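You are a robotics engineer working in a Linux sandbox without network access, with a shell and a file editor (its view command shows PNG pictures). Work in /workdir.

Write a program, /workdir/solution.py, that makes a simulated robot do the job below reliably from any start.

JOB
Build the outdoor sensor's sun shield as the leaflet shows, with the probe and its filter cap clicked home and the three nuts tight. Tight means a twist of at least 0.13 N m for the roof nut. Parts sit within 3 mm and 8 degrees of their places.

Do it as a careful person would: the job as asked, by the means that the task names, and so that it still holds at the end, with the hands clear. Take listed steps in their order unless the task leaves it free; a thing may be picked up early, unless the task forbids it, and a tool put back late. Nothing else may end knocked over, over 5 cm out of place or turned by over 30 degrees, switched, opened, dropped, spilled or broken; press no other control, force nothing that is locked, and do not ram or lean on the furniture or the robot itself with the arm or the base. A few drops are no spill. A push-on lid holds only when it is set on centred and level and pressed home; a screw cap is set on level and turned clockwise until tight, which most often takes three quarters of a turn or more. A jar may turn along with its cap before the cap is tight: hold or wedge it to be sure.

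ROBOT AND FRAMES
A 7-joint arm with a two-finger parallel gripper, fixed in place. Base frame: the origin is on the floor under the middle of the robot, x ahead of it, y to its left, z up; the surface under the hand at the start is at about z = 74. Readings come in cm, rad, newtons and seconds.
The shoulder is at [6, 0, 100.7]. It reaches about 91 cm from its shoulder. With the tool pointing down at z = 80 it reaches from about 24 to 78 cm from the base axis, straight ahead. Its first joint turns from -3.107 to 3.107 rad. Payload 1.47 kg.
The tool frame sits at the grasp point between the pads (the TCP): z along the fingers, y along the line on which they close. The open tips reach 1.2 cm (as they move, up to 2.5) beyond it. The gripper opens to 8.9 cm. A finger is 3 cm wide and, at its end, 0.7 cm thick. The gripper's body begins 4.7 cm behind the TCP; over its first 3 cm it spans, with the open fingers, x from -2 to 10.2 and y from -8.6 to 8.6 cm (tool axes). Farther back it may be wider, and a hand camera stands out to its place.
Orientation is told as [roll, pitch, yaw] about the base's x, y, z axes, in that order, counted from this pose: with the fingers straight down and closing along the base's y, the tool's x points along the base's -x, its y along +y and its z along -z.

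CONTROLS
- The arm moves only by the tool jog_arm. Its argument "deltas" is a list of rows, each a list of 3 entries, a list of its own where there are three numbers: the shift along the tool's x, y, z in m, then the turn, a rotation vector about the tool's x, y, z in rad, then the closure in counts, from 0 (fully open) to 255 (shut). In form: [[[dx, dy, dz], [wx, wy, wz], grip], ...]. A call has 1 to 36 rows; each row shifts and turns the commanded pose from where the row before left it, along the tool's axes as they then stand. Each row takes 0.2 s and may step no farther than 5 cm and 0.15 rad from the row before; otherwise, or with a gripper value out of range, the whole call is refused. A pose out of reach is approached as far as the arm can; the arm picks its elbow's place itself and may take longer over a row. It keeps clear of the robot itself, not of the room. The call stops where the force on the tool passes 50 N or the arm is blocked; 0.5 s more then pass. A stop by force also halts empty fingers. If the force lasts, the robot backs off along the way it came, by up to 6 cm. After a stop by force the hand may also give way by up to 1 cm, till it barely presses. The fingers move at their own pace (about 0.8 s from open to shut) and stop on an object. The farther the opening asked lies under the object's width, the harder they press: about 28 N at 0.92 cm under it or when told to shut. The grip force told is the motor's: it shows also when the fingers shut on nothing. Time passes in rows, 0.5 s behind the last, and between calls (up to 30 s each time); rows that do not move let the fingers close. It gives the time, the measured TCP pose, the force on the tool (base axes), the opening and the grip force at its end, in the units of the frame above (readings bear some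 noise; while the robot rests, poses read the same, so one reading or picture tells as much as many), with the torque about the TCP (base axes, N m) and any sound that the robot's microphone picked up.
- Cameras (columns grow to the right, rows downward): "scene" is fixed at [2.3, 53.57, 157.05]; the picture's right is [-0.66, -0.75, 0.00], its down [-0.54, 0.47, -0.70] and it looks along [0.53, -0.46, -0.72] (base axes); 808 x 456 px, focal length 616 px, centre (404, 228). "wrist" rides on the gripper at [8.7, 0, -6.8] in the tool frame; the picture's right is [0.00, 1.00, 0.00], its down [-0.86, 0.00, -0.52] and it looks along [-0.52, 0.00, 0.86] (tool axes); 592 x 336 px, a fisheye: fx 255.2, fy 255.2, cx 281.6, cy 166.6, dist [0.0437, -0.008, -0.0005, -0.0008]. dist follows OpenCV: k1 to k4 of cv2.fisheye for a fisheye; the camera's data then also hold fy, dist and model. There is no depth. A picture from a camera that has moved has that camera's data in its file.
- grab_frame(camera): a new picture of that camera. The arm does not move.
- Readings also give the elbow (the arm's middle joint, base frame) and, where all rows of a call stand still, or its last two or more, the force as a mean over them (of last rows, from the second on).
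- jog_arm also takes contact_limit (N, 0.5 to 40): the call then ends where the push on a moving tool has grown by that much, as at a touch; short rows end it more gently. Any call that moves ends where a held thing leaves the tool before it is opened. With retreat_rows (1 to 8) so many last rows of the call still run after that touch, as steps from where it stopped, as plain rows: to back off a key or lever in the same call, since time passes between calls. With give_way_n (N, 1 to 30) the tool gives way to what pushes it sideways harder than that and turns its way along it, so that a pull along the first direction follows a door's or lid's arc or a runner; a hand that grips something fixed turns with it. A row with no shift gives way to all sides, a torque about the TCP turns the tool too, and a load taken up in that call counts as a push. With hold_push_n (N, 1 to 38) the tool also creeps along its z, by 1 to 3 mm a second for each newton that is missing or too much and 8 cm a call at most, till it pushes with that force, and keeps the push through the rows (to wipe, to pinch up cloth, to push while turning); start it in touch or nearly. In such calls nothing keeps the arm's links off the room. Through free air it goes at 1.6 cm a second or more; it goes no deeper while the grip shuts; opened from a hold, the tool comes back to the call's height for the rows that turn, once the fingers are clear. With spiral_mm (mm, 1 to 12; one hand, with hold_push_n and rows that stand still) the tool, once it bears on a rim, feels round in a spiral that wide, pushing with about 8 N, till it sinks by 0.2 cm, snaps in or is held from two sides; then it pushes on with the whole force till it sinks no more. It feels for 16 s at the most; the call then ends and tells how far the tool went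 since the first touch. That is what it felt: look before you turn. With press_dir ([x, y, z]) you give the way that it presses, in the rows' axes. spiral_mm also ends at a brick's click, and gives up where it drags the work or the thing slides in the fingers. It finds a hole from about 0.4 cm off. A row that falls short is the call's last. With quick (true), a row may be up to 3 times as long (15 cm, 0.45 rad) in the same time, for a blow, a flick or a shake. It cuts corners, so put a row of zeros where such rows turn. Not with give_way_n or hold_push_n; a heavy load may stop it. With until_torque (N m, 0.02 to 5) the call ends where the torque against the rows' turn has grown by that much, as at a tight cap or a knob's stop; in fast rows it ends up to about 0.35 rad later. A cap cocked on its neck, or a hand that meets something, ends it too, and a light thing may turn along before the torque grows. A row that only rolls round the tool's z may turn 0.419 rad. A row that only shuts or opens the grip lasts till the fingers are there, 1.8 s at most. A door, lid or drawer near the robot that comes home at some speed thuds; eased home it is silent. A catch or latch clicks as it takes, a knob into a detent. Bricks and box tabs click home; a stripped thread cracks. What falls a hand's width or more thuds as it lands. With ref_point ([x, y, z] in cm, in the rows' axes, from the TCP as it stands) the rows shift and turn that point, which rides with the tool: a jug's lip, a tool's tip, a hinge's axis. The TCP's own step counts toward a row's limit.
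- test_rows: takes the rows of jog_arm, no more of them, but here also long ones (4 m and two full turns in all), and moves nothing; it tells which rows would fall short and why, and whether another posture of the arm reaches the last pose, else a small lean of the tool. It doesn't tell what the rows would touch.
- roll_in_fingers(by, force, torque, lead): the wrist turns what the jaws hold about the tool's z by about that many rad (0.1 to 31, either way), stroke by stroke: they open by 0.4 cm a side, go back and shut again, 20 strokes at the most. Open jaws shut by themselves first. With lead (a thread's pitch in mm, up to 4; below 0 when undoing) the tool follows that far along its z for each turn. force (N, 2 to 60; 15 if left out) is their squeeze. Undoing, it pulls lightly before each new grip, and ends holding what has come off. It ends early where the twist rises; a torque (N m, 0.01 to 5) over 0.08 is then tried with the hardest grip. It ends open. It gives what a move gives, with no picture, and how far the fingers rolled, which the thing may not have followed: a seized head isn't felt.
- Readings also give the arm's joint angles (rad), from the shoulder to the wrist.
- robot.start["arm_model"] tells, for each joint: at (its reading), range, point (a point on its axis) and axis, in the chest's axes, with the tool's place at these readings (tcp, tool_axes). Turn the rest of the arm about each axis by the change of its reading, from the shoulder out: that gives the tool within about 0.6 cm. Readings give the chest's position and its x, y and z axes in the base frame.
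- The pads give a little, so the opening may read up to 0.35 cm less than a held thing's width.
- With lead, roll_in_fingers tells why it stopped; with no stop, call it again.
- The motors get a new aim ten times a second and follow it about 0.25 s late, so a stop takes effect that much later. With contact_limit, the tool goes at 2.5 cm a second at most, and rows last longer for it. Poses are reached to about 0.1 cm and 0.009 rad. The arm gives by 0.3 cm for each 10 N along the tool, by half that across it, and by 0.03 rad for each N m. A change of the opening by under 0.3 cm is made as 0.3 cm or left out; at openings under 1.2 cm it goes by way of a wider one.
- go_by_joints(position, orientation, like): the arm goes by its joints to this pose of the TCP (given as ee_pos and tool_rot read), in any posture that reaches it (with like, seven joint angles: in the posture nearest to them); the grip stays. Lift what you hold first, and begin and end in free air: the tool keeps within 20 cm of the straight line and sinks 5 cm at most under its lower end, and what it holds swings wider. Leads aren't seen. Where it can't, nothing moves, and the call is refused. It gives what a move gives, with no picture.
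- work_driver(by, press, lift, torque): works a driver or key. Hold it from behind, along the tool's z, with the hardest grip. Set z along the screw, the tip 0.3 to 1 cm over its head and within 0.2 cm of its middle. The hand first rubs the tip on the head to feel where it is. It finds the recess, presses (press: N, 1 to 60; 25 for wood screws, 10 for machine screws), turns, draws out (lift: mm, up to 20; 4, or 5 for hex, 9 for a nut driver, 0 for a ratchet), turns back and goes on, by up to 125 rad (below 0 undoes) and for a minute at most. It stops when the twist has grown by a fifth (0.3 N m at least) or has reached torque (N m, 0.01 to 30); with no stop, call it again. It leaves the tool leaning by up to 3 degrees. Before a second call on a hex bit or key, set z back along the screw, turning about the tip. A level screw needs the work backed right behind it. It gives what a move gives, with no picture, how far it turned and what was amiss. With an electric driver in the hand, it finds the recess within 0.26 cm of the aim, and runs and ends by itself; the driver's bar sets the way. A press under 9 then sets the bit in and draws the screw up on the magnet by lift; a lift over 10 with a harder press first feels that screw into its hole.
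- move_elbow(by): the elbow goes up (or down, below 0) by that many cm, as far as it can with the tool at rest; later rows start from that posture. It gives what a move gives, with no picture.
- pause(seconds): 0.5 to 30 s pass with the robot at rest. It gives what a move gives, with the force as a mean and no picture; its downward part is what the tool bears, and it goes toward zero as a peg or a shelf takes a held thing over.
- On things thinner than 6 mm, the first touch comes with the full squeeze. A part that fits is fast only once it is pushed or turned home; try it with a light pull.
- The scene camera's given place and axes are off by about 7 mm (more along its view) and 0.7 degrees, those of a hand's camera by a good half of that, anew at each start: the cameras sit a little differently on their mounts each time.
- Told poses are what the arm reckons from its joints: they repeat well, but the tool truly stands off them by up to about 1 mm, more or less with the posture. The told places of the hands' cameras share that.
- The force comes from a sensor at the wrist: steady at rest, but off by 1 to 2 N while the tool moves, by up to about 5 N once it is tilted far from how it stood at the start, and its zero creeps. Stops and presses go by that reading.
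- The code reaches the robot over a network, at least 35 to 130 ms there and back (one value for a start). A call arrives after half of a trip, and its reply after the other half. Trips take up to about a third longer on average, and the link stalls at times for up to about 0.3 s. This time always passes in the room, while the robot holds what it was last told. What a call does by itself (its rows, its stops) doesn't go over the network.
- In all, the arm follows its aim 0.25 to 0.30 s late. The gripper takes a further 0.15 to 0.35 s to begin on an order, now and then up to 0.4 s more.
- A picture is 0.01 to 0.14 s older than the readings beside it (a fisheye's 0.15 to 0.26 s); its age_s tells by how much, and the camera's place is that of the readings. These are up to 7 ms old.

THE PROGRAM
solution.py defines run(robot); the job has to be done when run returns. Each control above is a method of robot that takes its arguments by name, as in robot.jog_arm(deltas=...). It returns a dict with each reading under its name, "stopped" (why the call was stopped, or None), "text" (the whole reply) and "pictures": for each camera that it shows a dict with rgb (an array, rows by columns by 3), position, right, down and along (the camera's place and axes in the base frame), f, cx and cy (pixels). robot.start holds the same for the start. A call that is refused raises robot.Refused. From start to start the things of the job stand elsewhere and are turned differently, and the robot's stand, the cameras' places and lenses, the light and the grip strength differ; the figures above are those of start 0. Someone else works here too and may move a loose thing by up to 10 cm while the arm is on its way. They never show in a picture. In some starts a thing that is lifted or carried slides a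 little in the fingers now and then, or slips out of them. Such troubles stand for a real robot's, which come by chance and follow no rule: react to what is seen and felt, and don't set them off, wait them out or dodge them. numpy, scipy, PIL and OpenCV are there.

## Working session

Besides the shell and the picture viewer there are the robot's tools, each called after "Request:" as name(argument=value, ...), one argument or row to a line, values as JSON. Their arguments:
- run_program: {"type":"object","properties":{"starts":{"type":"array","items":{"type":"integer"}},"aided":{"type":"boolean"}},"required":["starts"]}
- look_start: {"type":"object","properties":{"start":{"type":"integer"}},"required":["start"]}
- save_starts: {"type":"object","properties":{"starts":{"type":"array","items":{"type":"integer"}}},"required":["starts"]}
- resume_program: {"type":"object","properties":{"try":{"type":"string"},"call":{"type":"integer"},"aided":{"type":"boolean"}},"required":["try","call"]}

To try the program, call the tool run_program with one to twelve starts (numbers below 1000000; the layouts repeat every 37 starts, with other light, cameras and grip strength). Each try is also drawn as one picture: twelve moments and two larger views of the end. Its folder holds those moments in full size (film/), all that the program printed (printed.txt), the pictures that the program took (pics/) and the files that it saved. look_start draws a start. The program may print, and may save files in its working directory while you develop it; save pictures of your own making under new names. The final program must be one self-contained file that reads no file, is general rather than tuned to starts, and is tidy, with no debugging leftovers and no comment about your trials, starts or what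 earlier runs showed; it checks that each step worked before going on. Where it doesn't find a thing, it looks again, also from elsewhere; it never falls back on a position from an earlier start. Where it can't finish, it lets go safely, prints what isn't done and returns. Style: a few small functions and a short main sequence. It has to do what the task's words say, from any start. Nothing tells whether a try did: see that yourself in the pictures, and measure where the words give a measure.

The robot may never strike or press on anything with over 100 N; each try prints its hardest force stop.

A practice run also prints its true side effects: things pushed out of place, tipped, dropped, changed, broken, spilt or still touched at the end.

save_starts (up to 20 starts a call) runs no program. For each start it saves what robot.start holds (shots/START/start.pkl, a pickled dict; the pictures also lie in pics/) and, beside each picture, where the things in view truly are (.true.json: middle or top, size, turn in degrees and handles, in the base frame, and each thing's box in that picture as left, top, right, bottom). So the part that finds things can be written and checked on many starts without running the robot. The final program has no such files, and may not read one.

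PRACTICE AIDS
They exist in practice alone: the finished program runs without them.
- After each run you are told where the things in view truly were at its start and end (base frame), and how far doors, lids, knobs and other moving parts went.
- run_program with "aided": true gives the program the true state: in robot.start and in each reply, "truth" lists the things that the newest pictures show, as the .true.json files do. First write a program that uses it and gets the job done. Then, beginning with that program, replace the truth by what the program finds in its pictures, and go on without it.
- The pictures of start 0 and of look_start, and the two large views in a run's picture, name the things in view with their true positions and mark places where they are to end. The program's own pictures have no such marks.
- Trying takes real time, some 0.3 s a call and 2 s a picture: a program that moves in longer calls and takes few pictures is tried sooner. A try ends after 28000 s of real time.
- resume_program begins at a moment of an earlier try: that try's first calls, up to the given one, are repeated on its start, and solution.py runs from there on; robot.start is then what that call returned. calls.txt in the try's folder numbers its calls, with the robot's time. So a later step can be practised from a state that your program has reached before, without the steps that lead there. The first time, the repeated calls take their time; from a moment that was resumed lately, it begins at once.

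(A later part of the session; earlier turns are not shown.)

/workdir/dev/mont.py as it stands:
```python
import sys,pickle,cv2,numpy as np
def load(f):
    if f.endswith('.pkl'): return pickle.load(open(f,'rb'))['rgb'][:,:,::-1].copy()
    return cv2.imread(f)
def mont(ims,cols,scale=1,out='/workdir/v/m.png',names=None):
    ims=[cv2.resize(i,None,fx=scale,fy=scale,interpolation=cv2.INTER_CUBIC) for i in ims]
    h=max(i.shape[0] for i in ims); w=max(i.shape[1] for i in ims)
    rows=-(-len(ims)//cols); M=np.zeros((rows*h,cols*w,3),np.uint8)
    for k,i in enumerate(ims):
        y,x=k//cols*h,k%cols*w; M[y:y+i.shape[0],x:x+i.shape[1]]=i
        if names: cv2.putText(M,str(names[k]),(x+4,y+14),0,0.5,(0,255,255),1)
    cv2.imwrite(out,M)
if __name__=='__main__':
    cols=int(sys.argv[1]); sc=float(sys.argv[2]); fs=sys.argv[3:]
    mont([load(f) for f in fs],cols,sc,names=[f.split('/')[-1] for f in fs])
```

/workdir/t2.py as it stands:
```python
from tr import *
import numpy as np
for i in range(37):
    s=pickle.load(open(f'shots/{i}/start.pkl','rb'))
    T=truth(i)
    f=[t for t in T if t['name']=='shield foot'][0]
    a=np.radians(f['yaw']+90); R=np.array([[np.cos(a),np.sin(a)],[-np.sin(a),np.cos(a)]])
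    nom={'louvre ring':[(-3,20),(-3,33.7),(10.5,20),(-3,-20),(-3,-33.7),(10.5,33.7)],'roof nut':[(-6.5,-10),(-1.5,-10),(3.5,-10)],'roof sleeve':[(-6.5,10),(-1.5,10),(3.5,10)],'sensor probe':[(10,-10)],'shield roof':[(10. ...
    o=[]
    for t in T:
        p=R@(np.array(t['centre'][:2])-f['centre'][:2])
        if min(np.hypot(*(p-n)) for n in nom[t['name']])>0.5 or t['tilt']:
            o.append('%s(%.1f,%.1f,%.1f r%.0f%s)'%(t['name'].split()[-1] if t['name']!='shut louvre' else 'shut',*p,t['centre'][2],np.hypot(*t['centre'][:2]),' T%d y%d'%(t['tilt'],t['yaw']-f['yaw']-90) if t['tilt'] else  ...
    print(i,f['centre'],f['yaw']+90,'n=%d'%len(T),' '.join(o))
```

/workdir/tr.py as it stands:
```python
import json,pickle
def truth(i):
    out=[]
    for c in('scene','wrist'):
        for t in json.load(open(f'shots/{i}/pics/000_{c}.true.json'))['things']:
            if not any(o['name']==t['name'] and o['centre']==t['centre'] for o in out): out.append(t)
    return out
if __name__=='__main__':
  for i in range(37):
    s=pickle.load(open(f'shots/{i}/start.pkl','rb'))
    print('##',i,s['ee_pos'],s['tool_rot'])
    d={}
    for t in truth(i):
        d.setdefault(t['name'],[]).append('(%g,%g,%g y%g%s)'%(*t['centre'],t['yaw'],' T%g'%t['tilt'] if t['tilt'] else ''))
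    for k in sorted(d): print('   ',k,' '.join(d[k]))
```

```bash
cd /workdir; python3 t2.py; cat runs/009_start31/log.txt | head -80; ls runs/009_start31 runs/009_start10
```

```text
0 [57.0, 0.0, 82.9] 0.0 n=16 shut(19.1,-35.3,76.2 r84) sleeve(-9.3,5.6,75.9 r48) sleeve(-11.7,10.0,74.6 r46 T90 y89) cap(14.2,-4.3,75.8 r71 T90 y-62)
1 [55.7, -4.1, 82.9] 0.0 n=16 cap(12.3,1.3,75.8 r68 T90 y-5)
2 [57.0, -10.0, 82.9] 0.0 n=16 cap(13.6,-4.6,75.8 r72 T90 y2) nut(-10.8,-10.4,75.1 r51)
3 [57.0, -5.0, 82.9] 0.0 n=16 sleeve(-11.8,8.5,74.6 r45 T90 y115) cap(16.8,7.3,75.8 r74 T90 y164) nut(-10.9,-10.1,75.1 r49)
4 [57.0, -10.0, 82.9] 0.0 n=16 sleeve(-8.8,-5.5,75.9 r51) cap(14.6,-0.6,75.8 r72 T90 y71) nut(-10.8,4.4,75.1 r47)
5 [60.7, -3.1, 82.9] 1.0 n=16 shut(19.0,-37.1,76.2 r90) sleeve(-8.7,5.3,75.9 r52) cap(16.3,0.4,75.8 r77 T90 y-89)
6 [62.0, -5.0, 82.9] 0.0 n=16 sleeve(-10.9,5.9,74.9 r51) cap(12.6,4.5,75.8 r75 T90 y109) nut(-10.8,-3.0,75.1 r52)
7 [61.0, -19.5, 82.9] 0.0 n=16 sleeve(-9.6,5.6,75.9 r53) cap(20.4,-1.7,75.8 r84 T90 y-9)
8 [56.8, -11.3, 82.9] 0.0 n=16 sleeve(-10.8,9.8,74.9 r46) sleeve(20.0,27.2,75.9 r78) cap(14.3,-6.3,75.8 r73 T90 y-13)
9 [57.0, -10.0, 82.9] 0.0 n=16 ring(17.8,35.7,76.2 r79) nut(-10.9,2.8,75.1 r47)
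10 [57.0, -10.0, 82.9] 0.0 n=16 cap(8.0,-5.4,75.8 r67 T90 y-93) nut(-10.9,-8.2,75.1 r50)
11 [60.9, -9.7, 82.9] -1.0 n=16 cap(13.0,1.4,75.8 r74 T90 y111)
12 [61.3, -10.2, 82.9] 1.0 n=16 ring(18.3,36.2,76.2 r83) cap(13.6,3.3,75.8 r75 T90 y141)
13 [57.0, -10.0, 82.9] 0.0 n=16 shut(19.6,-34.6,76.2 r89) sleeve(-11.8,1.3,74.6 r46 T90 y-95) sleeve(-10.7,7.4,74.9 r46) cap(19.6,0.6,75.8 r77 T90 y78)
14 [57.0, 10.0, 82.9] 0.0 n=16 sleeve(-10.7,-1.0,74.9 r47) cap(19.0,9.6,75.8 r78 T90 y109) nut(-10.9,-9.1,75.1 r46)
15 [57.0, -10.0, 82.9] 0.0 n=16 ring(18.7,38.2,76.2 r81) sleeve(-10.6,-1.1,74.9 r48) cap(19.0,-4.2,75.8 r77 T90 y-82) nut(-12.4,-3.8,75.0 r47 T90 y179) nut(-10.9,3.4,75.1 r47)
16 [39.5, -47.7, 82.9] -45.0 n=16 sleeve(-12.5,2.3,74.6 r49 T90 y83) cap(20.6,-18.5,75.8 r86 T90 y55) nut(-8.9,-5.2,76.1 r54)
17 [57.0, -15.0, 82.9] 0.0 n=16 shut(17.9,-35.6,76.2 r90) sleeve(-10.9,8.9,74.6 r47 T90 y88) sleeve(-11.0,-3.6,74.9 r50) cap(14.9,-2.6,75.8 r74 T89 y-112) nut(-10.8,3.4,75.1 r48)
18 [57.0, -10.0, 82.9] 0.0 n=16 sleeve(-9.4,4.8,75.9 r48) cap(14.0,-0.9,75.8 r72 T90 y-95) nut(-10.8,11.0,75.1 r46)
19 [62.0, -15.0, 82.9] 0.0 n=16 cap(9.6,-5.5,75.8 r74 T90 y64) nut(-10.9,-8.9,75.1 r56)
20 [57.0, -5.0, 82.9] 0.0 n=16 sleeve(-11.9,-3.0,74.6 r46 T90 y96) sleeve(-10.6,-9.1,74.9 r48) cap(18.5,-5.9,75.8 r76 T90 y67)
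21 [57.0, -15.0, 82.9] 0.0 n=16 sleeve(-11.0,-2.1,74.9 r49) cap(18.4,-5.4,75.8 r78 T90 y51) nut(-8.4,-5.5,76.1 r53)
22 [62.0, -5.0, 82.9] 0.0 n=16 sleeve(-12.3,5.6,74.6 r50 T90 y94) cap(18.9,-1.8,75.8 r81 T90 y-137) nut(-10.8,-8.0,75.1 r53)
23 [57.0, 0.0, 82.9] 0.0 n=16 shut(17.4,-36.1,76.2 r83) cap(16.8,4.3,75.8 r74 T90 y64) nut(-11.0,-9.9,75.1 r47)
24 [57.0, -10.0, 82.9] 0.0 n=16 sleeve(-10.8,-4.9,74.9 r49) cap(20.2,-1.1,75.8 r78 T90 y-63)
25 [57.0, -20.0, 82.9] 0.0 n=16 sleeve(-10.7,8.5,74.9 r48) cap(19.5,7.0,75.8 r78 T90 y25)
26 [57.0, -10.0, 82.9] 0.0 n=16 shut(18.3,-37.3,76.2 r89) sleeve(-9.4,5.4,75.9 r48) sleeve(-12.3,-6.3,74.6 r48 T90 y-82) cap(13.2,-0.4,75.8 r71 T90 y-14) nut(-10.8,-10.1,75.1 r50)
27 [62.0, -15.0, 82.9] 0.0 n=16 ring(19.9,36.3,76.2 r85) cap(12.8,2.6,75.8 r76 T89 y173) nut(-15.0,-5.6,75.1 r51 T180 y17) nut(-10.9,3.9,75.1 r52)
28 [61.4, -6.2, 82.9] -1.0 n=16 shut(18.3,-36.1,76.2 r90) cap(14.6,3.5,75.8 r76 T90 y156) nut(-12.0,10.3,75.0 r50 T90 y71)
29 [62.0, -5.0, 82.9] 0.0 n=16 ring(17.9,38.4,76.0 r87 T8 y90) sleeve(-10.8,-2.3,74.9 r52) sleeve(-11.7,-6.9,74.9 r52) cap(10.7,5.3,75.8 r73 T90 y130)
30 [62.0, -5.0, 82.9] 0.0 n=16 sleeve(-12.8,9.3,74.6 r49 T90 y-97) cap(17.2,-1.0,75.8 r79 T90 y92)
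31 [57.0, -10.0, 82.9] 0.0 n=16 cap(12.3,-5.9,75.8 r71 T90 y-136)
32 [57.0, -10.0, 82.9] 0.0 n=16 shut(17.3,-34.4,76.2 r87) sleeve(-11.0,-0.2,74.9 r47) cap(19.5,1.5,75.8 r77 T90 y88) nut(-9.5,-5.6,76.1 r50)
33 [62.0, -15.0, 82.9] 0.0 n=16 sleeve(-10.8,-0.1,74.9 r53) sleeve(-10.9,4.4,74.9 r52) cap(17.1,6.4,75.8 r80 T90 y32)
34 [56.2, -3.6, 82.9] 0.0 n=16 ring(20.0,35.3,76.2 r83 T1 y9) sleeve(-10.0,4.8,75.9 r46) cap(17.2,-6.0,75.8 r74 T90 y-133)
35 [57.0, -10.0, 82.9] 0.0 n=16 sleeve(-12.6,-5.0,74.6 r47 T90 y-86) cap(17.8,5.7,75.8 r75 T90 y-51)
36 [62.0, -5.0, 82.9] 0.0 n=16 sleeve(-10.9,-0.8,74.9 r51) cap(15.7,-10.3,75.8 r79 T90 y-95)
#1 joints t 3.6 [49.94, -10.0, 99.97]  F [0.1, -0.1, -0.1] Mz 0.01 w 8.87 0.0  
#2  t 6.7 [53.41, 10.59, 80.93]  F [0.3, 0.0, 0.4] Mz 0.0 w 6.48 0.1  
#3  t 8.1 [53.4, 10.56, 79.0]  F [0.3, 0.1, 0.0] Mz 0.0 w 6.48 0.1  
#4 grip t 9.9 [53.4, 10.55, 79.01]  F [-0.1, 0.1, -0.1] Mz 0.0 w 4.87 27.2  
#5  t 12.8 [56.61, -9.33, 95.17]  F [0.1, 0.1, -0.4] Mz 0.0 w 4.87 27.5  
#7 in t 16.1 [56.6, -9.3, 92.82]  F [0.0, -0.1, -0.1] Mz 0.01 w 4.87 28.0  
#8 deep t 20.5 [56.63, -9.33, 86.13] off[-0.03, 0.03, -5.62] F [0.0, 0.2, 0.3] Mz 0.0 w 4.87 27.9 stopped in row 19: the force on the tool changed by as much as was asked; t 
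#10 release t 21.8 [56.63, -9.34, 86.13]  F [-0.1, 0.0, 0.1] Mz 0.0 w 5.49 0.1  
#11  t 27.5 [56.6, -9.34, 99.05]  F [0.2, 0.1, -0.2] Mz 0.0 w 5.49 0.0  
   T shield foot [57.0, -10.0, 82.9] -90.0 0
   T shut louvre [67.5, -43.7, 76.2] -70.0 0
   T roof sleeve [50.5, 0.0, 75.9] -90.0 0
   T roof sleeve [55.5, 0.0, 75.9] -90.0 0
   T roof sleeve [60.5, 0.0, 75.9] -90.0 0
   T roof nut [50.5, -20.0, 76.1] -90.0 0
   T roof nut [55.5, -20.0, 76.1] -90.0 0
#12  t 32.3 [53.21, 23.39, 81.03]  F [-0.3, 0.0, -0.2] Mz 0.0 w 6.48 0.1  
#13  t 33.7 [53.21, 23.4, 79.01]  F [-0.1, 0.0, 0.1] Mz 0.01 w 6.48 0.1  
#14 grip t 35.4 [53.25, 23.4, 79.08]  F [0.1, 0.1, 0.0] Mz 0.0 w 4.87 27.9  
#15  t 39.4 [56.61, -9.33, 95.18]  F [-0.1, 0.0, -0.1] Mz 0.0 w 4.87 27.4  
#17 in t 42.6 [56.54, -9.26, 92.82]  F [0.2, 0.1, -0.3] Mz 0.0 w 4.87 27.5  
#18 deep t 47.0 [56.57, -9.27, 86.14] off[-0.03, 0.01, -4.03] F [-0.6, 0.4, 0.4] Mz -0.01 w 4.87 28.1 stopped in row 19: the force on the tool changed by as much as was asked; t 
#20 release t 48.3 [56.57, -9.27, 86.13]  F [0.2, -0.3, 0.2] Mz 0.01 w 5.49 0.0  
#21  t 54.0 [56.55, -9.28, 99.04]  F [0.1, 0.0, -0.1] Mz 0.01 w 5.49 0.0  
   T shield foot [57.0, -10.0, 82.9] -90.0 0
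   T shut louvre [67.5, -43.7, 76.2] -70.0 0
   T roof sleeve [50.5, 0.0, 75.9] -90.0 0
   T roof sleeve [55.5, 0.0, 75.9] -90.0 0
   T roof sleeve [60.5, 0.0, 75.9] -90.0 0
   T roof nut [50.5, -20.0, 76.1] -90.0 0
   T roof nut [55.5, -20.0, 76.1] -90.0 0
#22  t 58.2 [66.82, 10.23, 81.03]  F [0.1, 0.1, 0.1] Mz 0.0 w 6.48 0.1  
#23  t 59.6 [66.9, 10.19, 79.04] off[-0.16, 0.07, -0.03] F [0.2, 0.3, 0.0] Mz 0.0 w 6.48 0.0  
#24 grip t 62.2 [66.9, 10.2, 79.07] off[-0.16, 0.06, -0.06] F [0.8, -1.0, 1.7] Mz 0.03 w 4.87 27.3  
#25  t 65.2 [56.67, -9.35, 95.23]  F [-0.2, 0.0, -0.1] Mz -0.01 w 4.87 27.6  
#27 in t 68.3 [56.65, -9.33, 92.75]  F [-0.2, 0.0, -0.5] Mz 0.01 w 4.87 27.7  
#28 deep t 72.7 [56.66, -9.33, 86.16] off[-0.01, 0.0, -2.45] F [0.8, -0.5, 0.2] Mz -0.01 w 4.87 27.4 stopped in row 19: the force on the tool changed by as much as was asked; t 
#30 release t 73.9 [56.66, -9.33, 86.16]  F [0.1, -0.3, 0.3] Mz 0.01 w 5.49 0.1  
#31  t 79.7 [56.65, -9.27, 99.04]  F [0.1, -0.3, 0.0] Mz 0.01 w 5.49 0.1  
   T shield foot [57.0, -10.0, 82.9] -90.0 0
   T shut louvre [67.5, -43.7, 76.2] -70.0 0
   T roof sleeve [50.5, 0.0, 75.9] -90.0 0
   T roof sleeve [55.5, 0.0, 75.9] -90.0 0
   T roof sleeve [60.5, 0.0, 75.9] -90.0 0
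   T roof nut [50.5, -20.0, 76.1] -90.0 0
   T roof nut [55.5, -20.0, 76.1] -90.0 0
#32  t 84.8 [53.32, -30.57, 80.9] off[0.18, -0.05, 0.11] F [0.1, 0.2, -0.4] Mz 0.0 w 6.48 0.1  
#33  t 86.2 [53.37, -30.58, 79.05]  F [0.2, -0.2, 0.0] Mz 0.0 w 6.48 0.1  
#34 grip t 88.1 [53.37, -30.61, 79.06]  F [-0.1, -0.1, 0.0] Mz 0.0 w 4.87 27.4  
#35  t 92.8 [56.61, -9.27, 95.11]  F [0.0, -0.1, -0.4] Mz 0.01 w 4.87 27.7  
#37 in t 96.1 [56.6, -9.29, 92.75]  F [0.1, 0.1, -0.5] Mz 0.01 w 4.87 27.6  
#38 deep t 100.5 [56.59, -9.33, 86.16] off[0.01, 0.04, -0.85] F [-1.5, 0.0, 1.0] Mz -0.01 w 4.87 27.7 stopped in row 19: the force on the tool changed by as much as was asked; t 
#40 release t 101.8 [56.59, -9.33, 86.16]  F [0.1, 0.2, 0.0] Mz 0.0 w 5.49 0.0  
#41  t 107.6 [56.55, -9.33, 98.96]  F [0.0, -0.2, -0.3] Mz 0.01 w 5.49 0.0  
   T shield foot [57.0, -10.0, 82.9] -90.0 0
   T shut louvre [67.5, -43.7, 76.2] -70.0 0
   T roof sleeve [50.5, 0.0, 75.9] -90.0 0
   T roof sleeve [55.5, 0.0, 75.9] -90.0 0
   T roof sleeve [60.5, 0.0, 75.9] -90.0 0
   T roof nut [50.5, -20.0, 76.1] -90.0 0
   T roof nut [55.5, -20.0, 76.1] -90.0 0
#42  t 111.5 [53.33, -43.23, 80.92]  F [0.1, 0.0, -0.4] Mz 0.01 w 6.48 0.0  
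#43  t 112.9 [53.43, -43.21, 78.99]  F [0.1, -0.1, 0.2] Mz 0.0 w 6.48 0.0  
#44 grip t 114.6 [53.43, -43.23, 78.98]  F [0.1, 0.1, 0.1] Mz 0.0 w 4.87 27.5  
#45  t 118.1 [56.61, -9.28, 95.19]  F [0.0, 0.1, -0.3] Mz 0.0 w 4.87 27.3  
#47 in t 121.4 [56.64, -9.33, 92.79]  F [0.0, -0.2, -0.4] Mz 0.01 w 4.87 27.1  
#48 deep t 125.0 [56.63, -9.3, 87.11] off[0.01, -0.03, -0.2] F [-0.1, 0.0, 3.1] Mz 0.02 w 4.87 27.6  
#50 release t 126.1 [56.57, -9.2, 86.99] off[0.07, -0.13, -0.08] F [0.2, 0.1, 0.2] Mz 0.01 w 5.49 0.2  
#51  t 131.5 [56.52, -9.18, 99.11]  F [0.2, 0.0, 0.1] Mz 0.0 w 5.49 0.1  
   T shield foot [57.0, -10.0, 82.9] -90.0 0
   T shut louvre [67.5, -43.7, 76.2] -70.0 0
   T roof sleeve [50.5, 0.0, 75.9] -90.0 0
   T roof sleeve [55.5, 0.0, 75.9] -90.0 0
   T roof sleeve [60.5, 0.0, 75.9] -90.0 0
   T roof nut [50.5, -20.0, 76.1] -90.0 0
   T roof nut [55.5, -20.0, 76.1] -90.0 0
#52  t 135.7 [66.52, 23.61, 80.99] off[0.2, -0.08, 0.02] F [0.2, 0.1, -0.2] Mz 0.01 w 6.48 0.0  
#53  t 137.0 [66.51, 23.65, 79.05] off[0.21, -0.12, -0.04] F [0.2, 0.0, 0.2] Mz 0.01 w 6.48 0.2  
#54 grip t 138.9 [66.51, 23.63, 79.08] off[0.21, -0.1, -0.07] F [0.3, 0.0, 0.2] Mz 0.01 w 4.87 28.3  
#55  t 142.7 [56.52, -9.29, 95.29]  F [-0.1, 0.2, -0.5] Mz 0.0 w 4.87 27.1  
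runs/009_start10:
c_before.pkl
c_grip.pkl
c_top.pkl
calls.txt
film
film.png
log.txt
p_near.pkl
pics
printed.txt
solution.py

runs/009_start31:
calls.txt
film
film.png
log.txt
n0_end.pkl
n1_end.pkl
n2_end.pkl
pics
printed.txt
r0_deep.pkl
r0_over.pkl
r1_deep.pkl
r1_over.pkl
r2_deep.pkl
r2_over.pkl
r3_deep.pkl
r3_over.pkl
r4_deep.pkl
r4_over.pkl
r5_deep.pkl
r5_over.pkl
r6_deep.pkl
r6_over.pkl
r7_deep.pkl
r7_over.pkl
s0_in.pkl
s0_over.pkl
s1_in.pkl
s1_over.pkl
s2_in.pkl
s2_over.pkl
s3_in.pkl
s3_over.pkl
s4_in.pkl
s4_over.pkl
s5_in.pkl
s5_over.pkl
solution.py
```

View /workdir/start0/pics/000_scene.png

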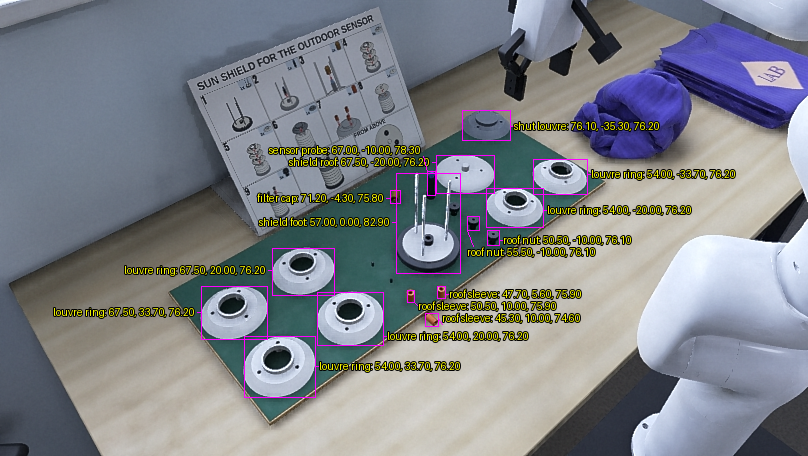

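View /workdir/start0/pics/000_wrist.png

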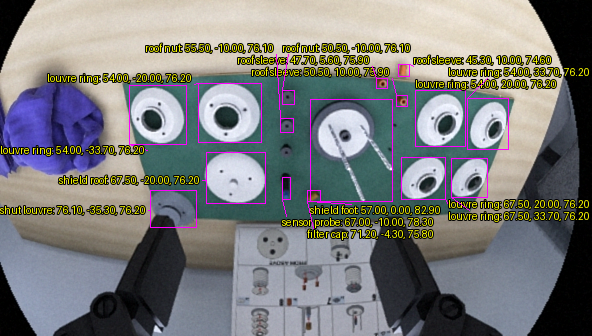

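```bash
cd /workdir; grep -v '^   T roof \(sleeve\|nut\) \[\(5[05]\|60\).5' runs/009_start31/log.txt | sed -n 50,170p | cut -c1-330
```

```text
   T shield foot [57.0, -10.0, 82.9] -90.0 0
   T shut louvre [67.5, -43.7, 76.2] -70.0 0
#52  t 135.7 [66.52, 23.61, 80.99] off[0.2, -0.08, 0.02] F [0.2, 0.1, -0.2] Mz 0.01 w 6.48 0.0  
#53  t 137.0 [66.51, 23.65, 79.05] off[0.21, -0.12, -0.04] F [0.2, 0.0, 0.2] Mz 0.01 w 6.48 0.2  
#54 grip t 138.9 [66.51, 23.63, 79.08] off[0.21, -0.1, -0.07] F [0.3, 0.0, 0.2] Mz 0.01 w 4.87 28.3  
#55  t 142.7 [56.52, -9.29, 95.29]  F [-0.1, 0.2, -0.5] Mz 0.0 w 4.87 27.1  
#57 in t 144.4 [56.53, -9.24, 94.83] off[0.07, -0.07, -2.02] F [-0.1, 0.1, 0.5] Mz 0.01 w 4.87 26.9 stopped in row 5: the force on the tool changed by as much as was asked; th 
#58 spiral t 154.3 [56.44, -9.11, 88.73] off[0.09, -0.13, 6.1] F [0.0, 0.4, 0.9] Mz 0.03 w 4.87 26.9 stopped in row 2: it sank and bears again, or is held from two sides; the c {'the tool went ': '[-0.14, 0.15, -6.1]'}
#60 release t 155.9 [56.44, -9.11, 88.73]  F [0.1, 0.1, 0.3] Mz 0.0 w 5.49 0.0  
#61  t 160.6 [56.46, -9.14, 99.02]  F [0.2, 0.1, 0.0] Mz 0.0 w 5.49 0.2  
   T shield foot [57.0, -9.9, 82.9] -91.0 0
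   T shut louvre [67.5, -43.7, 76.2] -70.0 0
#62  t 163.9 [64.24, -34.84, 100.43] off[2.65, -8.35, -19.42] F [-0.2, 0.2, 0.0] Mz 0.0 w 6.48 0.1  {'out of reach, ': 'row 8 (row 8: the arm is stretched; short by 4.4 cm and 0.035 rad)'}
#63  t 169.9 [65.66, -39.51, 87.88] off[1.23, -3.68, -8.87] F [-0.1, 0.1, 0.0] Mz 0.01 w 6.48 0.0  {'out of reach, ': 'row 4 (row 4: the arm is stretched; short by 2.0 cm and 0.0 rad)'}
#64 grip t 171.7 [65.66, -39.51, 87.91]  F [0.1, -0.1, 0.1] Mz 0.01 w 0.0 22.6  
#65  t 172.5 [65.66, -39.51, 88.02] off[-9.06, 30.2, 7.19] F [0.0, 0.2, 0.1] Mz 0.01 w 0.0 23.2  {'out of reach, ': 'row 1 (row 1: the arm is stretched; short by 3.5 cm and 0.017 rad)'}
#67 in t 180.4 [63.75, -32.69, 89.06]  F [-0.1, -0.1, -0.1] Mz 0.0 w 0.0 22.3  
#68 in t 188.2 [61.78, -25.83, 90.05] off[-0.2, -0.09, 0.12] F [0.0, -0.1, 0.0] Mz 0.0 w 0.0 22.6  
#69 in t 196.0 [59.93, -18.97, 91.1] off[-0.39, -0.15, 0.15] F [0.0, -0.1, 0.1] Mz 0.01 w 0.0 22.8  
#70 in t 203.8 [57.98, -12.13, 92.14]  F [-0.2, -0.1, 0.1] Mz 0.0 w 0.0 22.2  
#71 in t 207.5 [57.14, -9.04, 92.64] off[-0.15, -0.11, 0.02] F [-0.2, 0.1, 0.1] Mz 0.0 w 0.0 22.4  
#72 deep t 209.5 [57.25, -9.01, 90.06]  F [-0.2, 0.0, 0.2] Mz 0.01 w 0.0 22.4  
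#74 release t 211.2 [57.24, -9.01, 90.06]  F [-0.1, -0.1, 0.1] Mz 0.01 w 5.55 0.1  
#75  t 215.3 [57.33, -8.98, 99.05]  F [-0.2, 0.1, -0.1] Mz 0.0 w 5.55 0.1  
   T shield foot [57.0, -9.9, 82.9] -91.0 0
   T shut louvre [67.5, -43.7, 76.2] -70.0 0
#76  t 220.9 [50.62, 0.06, 80.5]  F [-0.2, 0.1, 0.0] Mz 0.02 w 2.76 0.0  
#77  t 222.3 [50.58, 0.05, 78.41]  F [-0.2, 0.1, 0.1] Mz 0.02 w 2.76 0.0  
#78 grip t 223.7 [50.57, 0.05, 78.43]  F [-1.1, 0.1, 0.5] Mz 0.01 w 1.24 27.9  
#79  t 226.5 [60.33, -10.0, 94.58]  F [0.1, 0.0, 0.2] Mz 0.0 w 1.24 28.1  
#81 in t 231.9 [60.31, -9.95, 90.99] off[-0.11, -0.05, 0.15] F [-0.1, 0.2, 0.3] Mz 0.01 w 1.24 27.8  
depth 3.2478120870983958
#83  t 233.2 [60.32, -9.95, 90.99] off[-0.12, -0.05, 0.15] F [0.1, 0.2, 0.4] Mz 0.0 w 2.23 0.0  
#84  t 234.2 [60.29, -9.99, 96.96] off[-0.09, -0.01, 0.18] F [0.2, 0.0, -0.2] Mz 0.01 w 2.23 0.1  
   T roof sleeve [60.3, -10.0, 87.3] -90.0 0
#85  t 236.6 [55.59, 0.1, 80.35] off[-0.09, -0.1, 0.09] F [0.0, 0.1, 0.5] Mz 0.01 w 2.73 0.0  
#86  t 237.9 [55.6, 0.07, 78.31] off[-0.1, -0.07, 0.13] F [-0.1, 0.1, 0.4] Mz 0.02 w 2.73 0.1  
#87 grip t 239.3 [55.56, 0.06, 78.33]  F [-1.5, 0.0, 0.4] Mz 0.01 w 1.24 28.1  
#88  t 242.7 [55.59, -7.27, 94.6] off[-0.19, 0.04, 0.04] F [-0.3, 0.3, 0.4] Mz 0.01 w 1.24 27.4  
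#90 in t 244.9 [55.5, -7.15, 93.85] off[-0.1, -0.08, -2.71] F [-0.1, 0.3, 0.3] Mz 0.01 w 1.24 28.1 stopped in row 8: the force on the tool changed by as much as was asked; th 
depth 0.3878120870983963
#91 spiral t 258.7 [55.11, -6.5, 89.64] off[0.39, -0.65, 4.21] F [1.0, 1.4, 7.0] Mz 0.03 w 1.21 28.2  {'the tool went ': '[-0.46, 0.6, -0.02]'}
depth 4.59781208709839
#93  t 260.4 [55.11, -6.55, 89.68]  F [-0.2, 0.3, 0.8] Mz 0.0 w 2.2 0.0  
#94  t 261.4 [54.92, -6.52, 95.06] off[0.19, 0.02, 0.58] F [-0.2, 0.4, -0.1] Mz 0.0 w 2.2 0.2  
   T roof sleeve [60.0, -9.3, 87.3] -88.0 0
   T roof sleeve [55.0, -6.6, 87.3] 177.0 0
#95  t 264.7 [60.52, 0.01, 80.5]  F [-0.1, 0.3, 0.3] Mz 0.02 w 2.79 0.2  
#96  t 266.1 [60.57, 0.01, 78.46]  F [0.0, 0.4, 0.3] Mz 0.01 w 2.79 0.1  
#97 grip t 267.9 [60.58, 0.01, 78.48]  F [-0.2, 0.3, 0.4] Mz 0.01 w 1.24 27.7  
#98  t 272.7 [55.42, -12.77, 94.67]  F [0.1, 0.5, 0.4] Mz 0.01 w 1.24 27.7  
#100 in t 274.6 [55.53, -12.87, 94.09] off[-0.13, 0.1, -2.95] F [2.3, -1.8, -0.5] Mz 0.0 w 1.24 28.3 stopped in row 6: the force on the tool changed by as much as was asked; th 
depth 0.14781208709838722
#101 spiral t 296.4 [55.64, -12.94, 89.77] off[-0.11, 0.07, 4.32] F [1.0, 1.4, 7.1] Mz 0.02 w 1.24 28.0  {'the tool went ': '[0.1, -0.12, -0.03]'}
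depth 4.467812087098395
#103  t 298.1 [55.6, -12.94, 89.76]  F [0.2, 0.4, 0.3] Mz 0.01 w 2.23 0.0  
#104  t 299.1 [55.48, -12.98, 95.23] off[0.16, 0.04, 0.54] F [0.1, 0.3, -0.4] Mz 0.0 w 2.23 0.1  
   T roof sleeve [59.7, -10.2, 87.3] -96.0 0
   T roof sleeve [55.1, -6.9, 87.3] 173.0 0
   T roof sleeve [55.6, -13.0, 87.3] 148.0 0
#105  t 302.0 [66.88, -29.35, 100.55] off[0.62, -0.65, -19.74] F [0.1, 0.4, -0.2] Mz 0.02 w 3.13 0.1  {'out of reach, ': 'row 11 (row 11: the arm is stretched; short by 0.9 cm and 0.052 rad)'}
#106  t 311.3 [67.6, -30.0, 79.0] off[-0.1, 0.0, -0.19] F [0.1, 0.4, 0.4] Mz 0.01 w 3.13 0.0  
#107 grip t 312.7 [67.6, -30.0, 78.99] off[-0.1, 0.0, -0.18] F [0.2, 0.3, 0.3] Mz 0.02 w 1.55 27.6  
#108  t 317.1 [57.01, -9.96, 95.1]  F [0.0, 0.5, 0.0] Mz 0.02 w 1.55 28.2  
#110 in t 319.3 [57.07, -9.95, 93.95] off[-0.07, -0.05, -1.34] F [0.0, 0.2, 0.3] Mz 0.01 w 1.55 27.6 stopped in row 8: the force on the tool changed by as much as was asked; th 
#111 spiral t 332.9 [57.35, -9.34, 93.78] off[-0.28, -0.61, 0.17] F [-1.3, 6.6, 5.7] Mz -0.05 w 1.55 28.2  {'the tool went ': '[0.29, 0.61, -0.17]'}
#112 deep t 334.0 [57.35, -9.18, 93.76] off[0.0, -0.16, -1.25] F [-2.0, 2.7, 0.4] Mz 0.01 w 1.55 28.2 stopped in row 3: the force on the tool changed by as much as was asked; th 
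#114 release t 335.4 [57.4, -9.41, 93.81] off[-0.05, 0.23, -0.05] F [0.0, 0.9, 1.8] Mz 0.01 w 2.05 0.0  
#115  t 338.1 [57.48, -9.59, 99.06] off[-0.08, 0.18, -0.06] F [0.0, 0.2, 0.3] Mz 0.01 w 2.05 0.1  
   T shield foot [56.7, -9.4, 82.9] -101.0 0
   T shut louvre [67.5, -43.7, 76.2] -70.0 0
   T roof sleeve [59.9, -10.0, 87.3] -102.0 0
   T roof sleeve [55.7, -6.3, 87.3] 168.0 0
   T roof sleeve [55.6, -12.3, 87.3] 143.0 0
   T shield roof [57.1, -8.8, 90.3] 154.0 26
#116  t 340.5 [50.55, -20.33, 80.62] off[-0.05, 0.33, -0.02] F [0.0, 0.4, 0.5] Mz 0.01 w 3.56 0.1  
#117  t 341.9 [50.56, -19.93, 78.58]  F [-0.3, 0.6, 0.6] Mz 0.01 w 3.56 0.1  
#118 grip t 343.3 [50.57, -19.95, 78.59]  F [-0.2, 0.5, 0.6] Mz 0.01 w 2.01 27.7  
#119  t 349.6 [58.1, -12.17, 96.74] off[2.1, 2.17, -1.94] F [-0.3, 0.4, 0.3] Mz 0.01 w 2.01 27.4  {'out of reach, ': 'row 24 (row 24: joint 7 at its end (1 is at the shoulder); short by 0.5 cm and 0.105 rad)'}
#121 in t 353.0 [58.64, -11.47, 95.64] off[1.56, 1.47, -2.24] F [-0.3, 0.5, 0.7] Mz 0.01 w 2.01 27.8 stopped in row 12: the force on the tool changed by as much as was asked; t 
depth -1.2449091660529916
   T roof nut [58.6, -11.5, 93.1] 128.0 0
#123 roll_in_fingers t 369.5 [58.64, -11.54, 95.24]  F [-0.1, 0.3, 0.6] Mz 0.01 w 0.0 23.0 the grip shut on nothing {'heard': 'thud', 'fingers rolled': '0.0', 'strokes': '0'}
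39] | ft_force: [-0.1, 0.3, 0.6] | mean force: [-0.23, 0.45, 0.59] | moment: [-0.04, -0.02, 0.01] | width: 0.0 | grip_force: 23.0 | joint angles: [0.806, 1.307, -1.847, 1.672, 1.269, 1.812, -0.038] | elbow: [28.99, 16.61, 109.72] | chest position: [-0.01, -0.0, 100.71] | chest axes: [[1.0, 0.0, 0.0], [0.0, 1.0, 0.0], [0.0, 0.0, 
   T shield foot [56.7, -9.4, 82.9] -101.0 0
   T roof nut [69.2, 11.5, 76.0] 3.0 90
#124  t 371.0 [58.63, -11.51, 101.26]  F [-0.2, 0.4, 0.6] Mz 0.01 w 3.01 0.0  
#126  t 373.8 [55.51, -20.03, 80.64]  F [-0.3, 0.2, 0.7] Mz 0.0 w 3.6 0.0  
#127  t 375.2 [55.51, -20.02, 78.66]  F [0.0, 0.6, 0.6] Mz 0.01 w 3.6 0.0  
#128 grip t 376.6 [55.49, -20.01, 78.64]  F [-0.1, 0.4, 0.4] Mz 0.01 w 2.01 27.9  
#129  t 381.4 [55.39, -7.15, 94.86]  F [-0.2, 0.2, 0.6] Mz 0.02 w 2.01 27.9  
#131 in t 384.0 [55.41, -7.21, 93.78] off[-0.01, -0.02, -0.38] F [-0.7, 0.5, 1.0] Mz 0.01 w 2.01 27.7 stopped in row 9: the force on the tool changed by as much as was asked; th 
depth 0.6150908339470078
   T roof nut [69.2, 11.5, 76.0] 3.0 90
   T roof nut [55.4, -7.2, 91.3] 30.0 0
#133 roll_in_fingers t 404.9 [55.48, -7.28, 93.5]  F [-0.3, 0.5, 0.9] Mz 0.01 w 0.0 23.2 the grip shut on nothing {'heard': 'thud', 'fingers rolled': '4.189', 'strokes': '2'}
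6] | ft_force: [-0.3, 0.5, 0.9] | mean force: [-0.34, 0.52, 0.83] | moment: [-0.08, -0.05, 0.01] | width: 0.0 | grip_force: 23.2 | joint angles: [1.096, 0.881, -1.618, 1.911, 0.902, 1.395, -0.243] | elbow: [20.91, 17.6, 119.51] | chest position: [-0.01, -0.0, 100.71] | chest axes: [[1.0, 0.0, 0.0], [0.0, 1.0, 0.0], [0.0, 0.0, 1.
   T shield foot [56.7, -9.4, 82.9] -101.0 0
   T roof nut [69.2, 11.5, 76.0] 3.0 90
   T roof nut [52.5, -2.9, 76.1] 27.0 180
#134  t 405.9 [55.45, -7.3, 99.61]  F [-0.1, 0.7, 0.6] Mz 0.01 w 3.01 0.0  
#136  t 409.4 [60.48, -20.02, 80.58]  F [-0.2, 0.4, 0.8] Mz 0.0 w 3.6 0.0  
#137  t 410.7 [60.49, -20.03, 78.66]  F [-0.2, 0.3, 0.7] Mz 0.01 w 3.6 0.0  
#138 grip t 411.9 [60.49, -20.04, 78.64]  F [-0.1, 0.4, 0.7] Mz 0.02 w 2.01 28.0  
#139  t 415.3 [55.38, -12.79, 95.25] off[0.02, 0.02, -0.45] F [-2.6, 2.0, 8.6] Mz 0.03 w 2.01 28.2  
#141 in t 416.6 [55.34, -12.81, 95.24] off[0.06, 0.04, -1.84] F [-1.4, 0.7, 1.7] Mz 0.02 w 2.01 27.2 stopped in row 3: the force on the tool changed by as much as was asked; th 
depth -0.8449091660529859
   T roof nut [69.2, 11.5, 76.0] 3.0 90
   T roof nut [52.5, -2.9, 76.1] 27.0 180
#143 roll_in_fingers t 436.6 [55.5, -12.79, 95.03]  F [0.0, 0.4, 0.5] Mz 0.01 w 0.0 22.4 the grip shut on nothing {'heard': 'thud', 'fingers rolled': '3.142', 'strokes': '2'}
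615] | ft_force: [0.0, 0.4, 0.5] | mean force: [-0.17, 0.33, 0.45] | moment: [-0.05, -0.01, 0.01] | width: 0.0 | grip_force: 22.4 | joint angles: [0.935, 0.576, -1.424, 1.874, 0.607, 1.237, -0.157] | elbow: [20.02, 10.3, 124.9] | chest position: [-0.01, -0.0, 100.71] | chest axes: [[1.0, 0.0, 0.0], [0.0, 1.0, 0.0], [0.0, 0.0, 1.
   T shield foot [56.7, -9.4, 82.9] -101.0 0
   T roof nut [69.2, 11.5, 76.0] 3.0 90
   T roof nut [52.5, -2.9, 76.1] 27.0 180
#144  t 438.1 [55.48, -12.8, 101.0]  F [-0.3, 0.5, 0.6] Mz 0.0 w 3.01 0.0  
```

```bash
cd /workdir; python3 dev/mont.py 3 1 runs/009_start31/{r0_over,r0_deep,r5_over,r6_over,s0_over,s0_in,r7_over,s3_over,n0_end}.pkl
```

```text
(no output)
```

View /workdir/v/m.png

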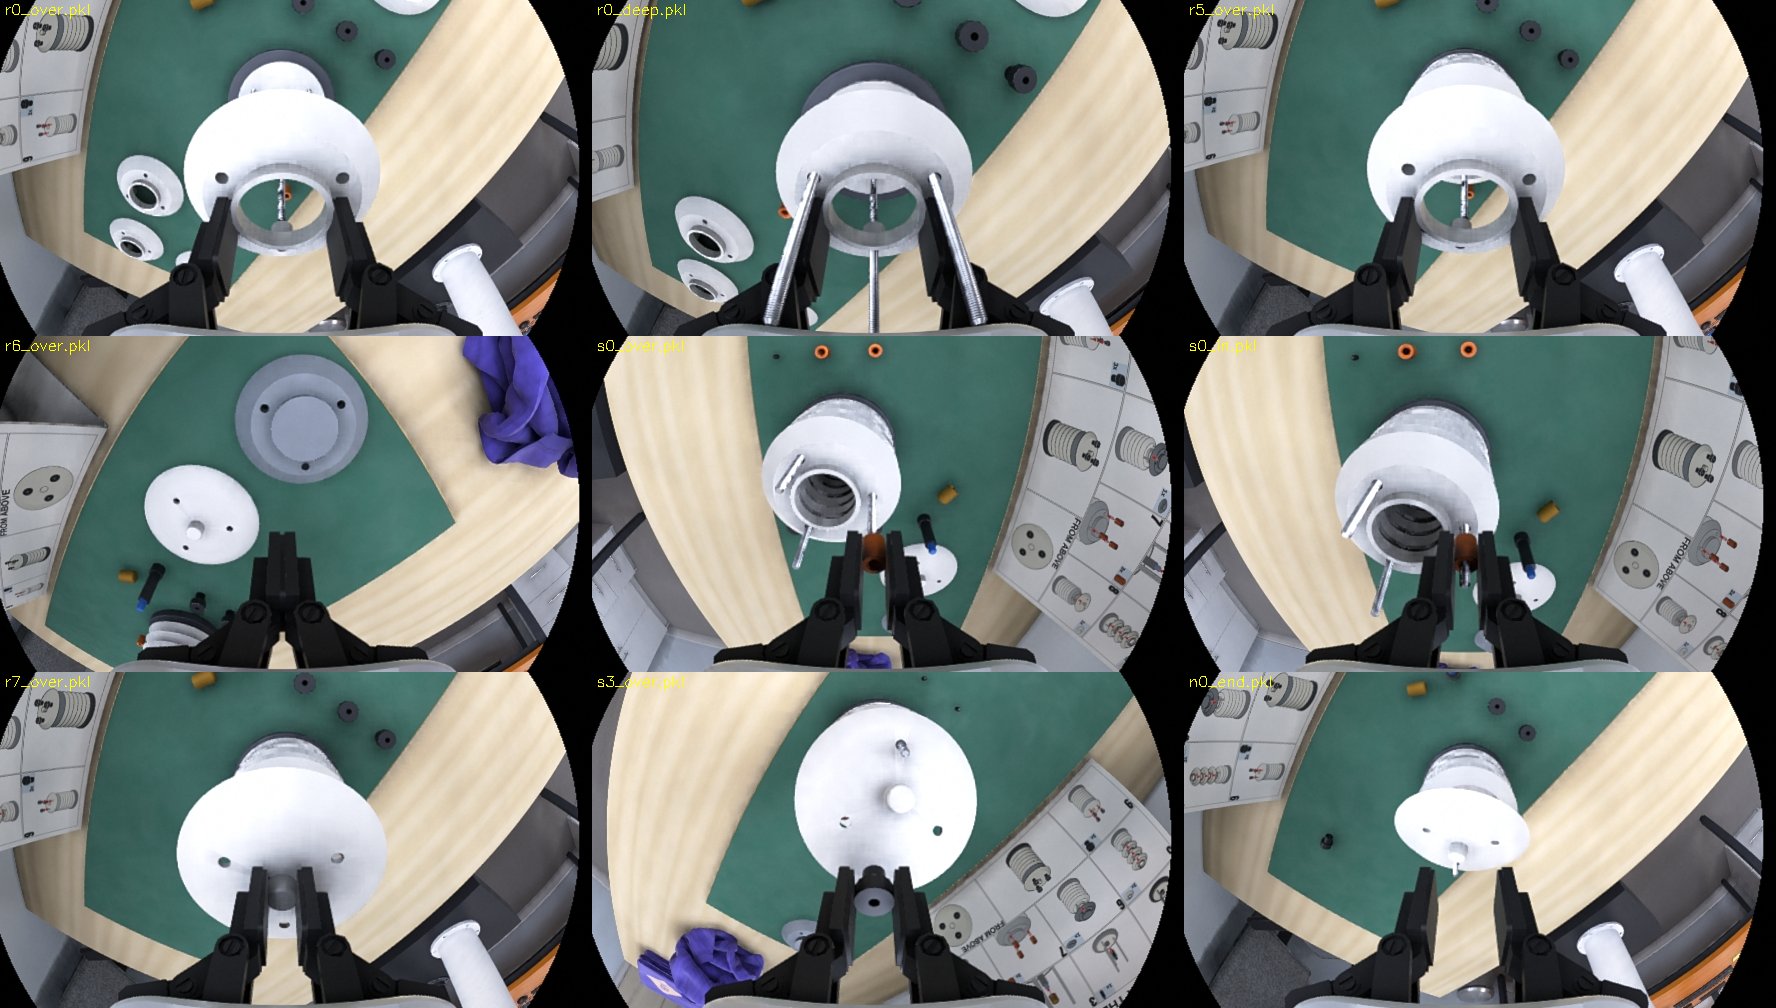

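```bash
cd /workdir; cat > dev/zoom.py <<'E'
import sys,cv2,numpy as np
from mont import load,mont
# zoom.py cols scale file:x0:y0:w:h ...
ims=[];names=[]
for a in sys.argv[3:]:
    f,*b=a.split(':'); x,y,w,h=map(int,b); ims.append(load(f)[y:y+h,x:x+w]); names.append(f.split('/')[-1])
mont(ims,int(sys.argv[1]),float(sys.argv[2]),names=names)
E
R=runs/009_start31; python3 dev/zoom.py 2 3.5 $R/r0_over.pkl:170:40:230:230 $R/s0_over.pkl:140:40:230:230 $R/s3_over.pkl:180:30:230:230 runs/009_start10/p_near.pkl:170:60:230:230; ls runs/008_start2 runs/005_start1 runs/006_start10; cat runs/009_start18/log.txt | cut -c1-250
```

```text
runs/005_start1:
calls.txt
cap.pkl
cap_s.pkl
film
film.png
foot_a.pkl
foot_b.pkl
foot_c.pkl
foot_c_s.pkl
leaf.pkl
leaf2.pkl
nut.pkl
pics
printed.txt
probe.pkl
ring_a.pkl
ring_b.pkl
roof.pkl
shut.pkl
sleeve.pkl
solution.py
up.pkl

runs/006_start10:
c0.pkl
c1.pkl
c10.pkl
c11.pkl
c12.pkl
c2.pkl
c3.pkl
c4.pkl
c5.pkl
c6.pkl
c7.pkl
c8.pkl
c9.pkl
c9_s.pkl
calls.txt
film
film.png
g0.pkl
g100.pkl
g200.pkl
g230.pkl
g255.pkl
pics
printed.txt
solution.py

runs/008_start2:
calls.txt
film
film.png
log.txt
p_before.pkl
p_end.pkl
p_grip.pkl
p_in.pkl
p_near.pkl
p_near_s.pkl
p_over.pkl
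p_pushed.pkl
pics
printed.txt
solution.py
#1 joints t 4.0 [50.02, -9.99, 100.0]  F [0.1, 0.0, 0.0] Mz 0.01 w 8.88 0.2  
#2  t 6.8 [65.71, -20.06, 81.21]  F [0.0, -0.3, 0.5] Mz 0.03 w 3.53 0.1  
#3 down t 7.7 [65.66, -19.99, 80.15]  F [-0.1, -0.3, 0.4] Mz 0.04 w 3.53 0.1  
#4 grip t 9.1 [65.66, -19.99, 80.14]  F [-0.1, -0.3, 0.3] Mz 0.04 w 1.39 27.9  
#5  t 11.2 [59.05, -13.42, 98.0] off[-3.35, 3.42, -0.09] F [0.0, -0.3, 0.2] Mz 0.04 w 0.0 21.3 stopped in row 8: the held thing left the tool; the commanded pose is now t {'heard': 'thud'}
#6 down t 15.3 [57.33, -11.72, 90.95] off[-1.63, 1.72, -7.44] F [-0.9, -0.1, 0.9] Mz 0.04 w 0.0 21.6 stopped in row 3: the force on the tool changed by as much as was asked; th 
#8  t 16.5 [57.51, -11.65, 91.26] off[-0.18, -0.07, -0.31] F [-1.3, 1.8, 5.0] Mz 0.0 w 1.82 0.1  
#9  t 21.1 [57.41, -11.72, 101.0] off[0.1, 0.07, 0.26] F [-0.3, -0.6, 0.3] Mz 0.07 w 1.88 0.0  
#10  t 23.1 [60.04, -10.08, 101.07]  F [-0.3, -0.1, 0.5] Mz 0.0 w 1.88 0.0  
{'name': 'filter cap', 'centre': [71.0, -10.9, 75.8], 'size': [1.6, 1.6, 2.2], 'yaw': -95.0, 'tilt': 90, 'foot_top_z': [75.0, 76.6]}
pt [-0.6         0.          2.33177414] [ 0.04001067  0.57217923 -0.81915204]
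#12  t 27.8 [71.07, -11.79, 80.11]  F [0.0, -0.2, 0.1] Mz 0.0 w 3.46 0.0  
#14 down t 30.2 [71.08, -11.8, 78.03] off[-0.14, 0.06, 0.02] F [0.2, 0.1, -0.1] Mz 0.02 w 3.46 0.0  
#15 grip t 31.6 [71.08, -11.81, 78.04] off[-0.14, 0.07, 0.01] F [0.0, 0.0, 0.1] Mz 0.0 w 1.58 27.6  
#17  t 35.1 [70.71, -11.68, 102.08] off[0.23, -0.06, -0.03] F [0.0, 0.0, -0.1] Mz 0.0 w 1.58 27.9  
```

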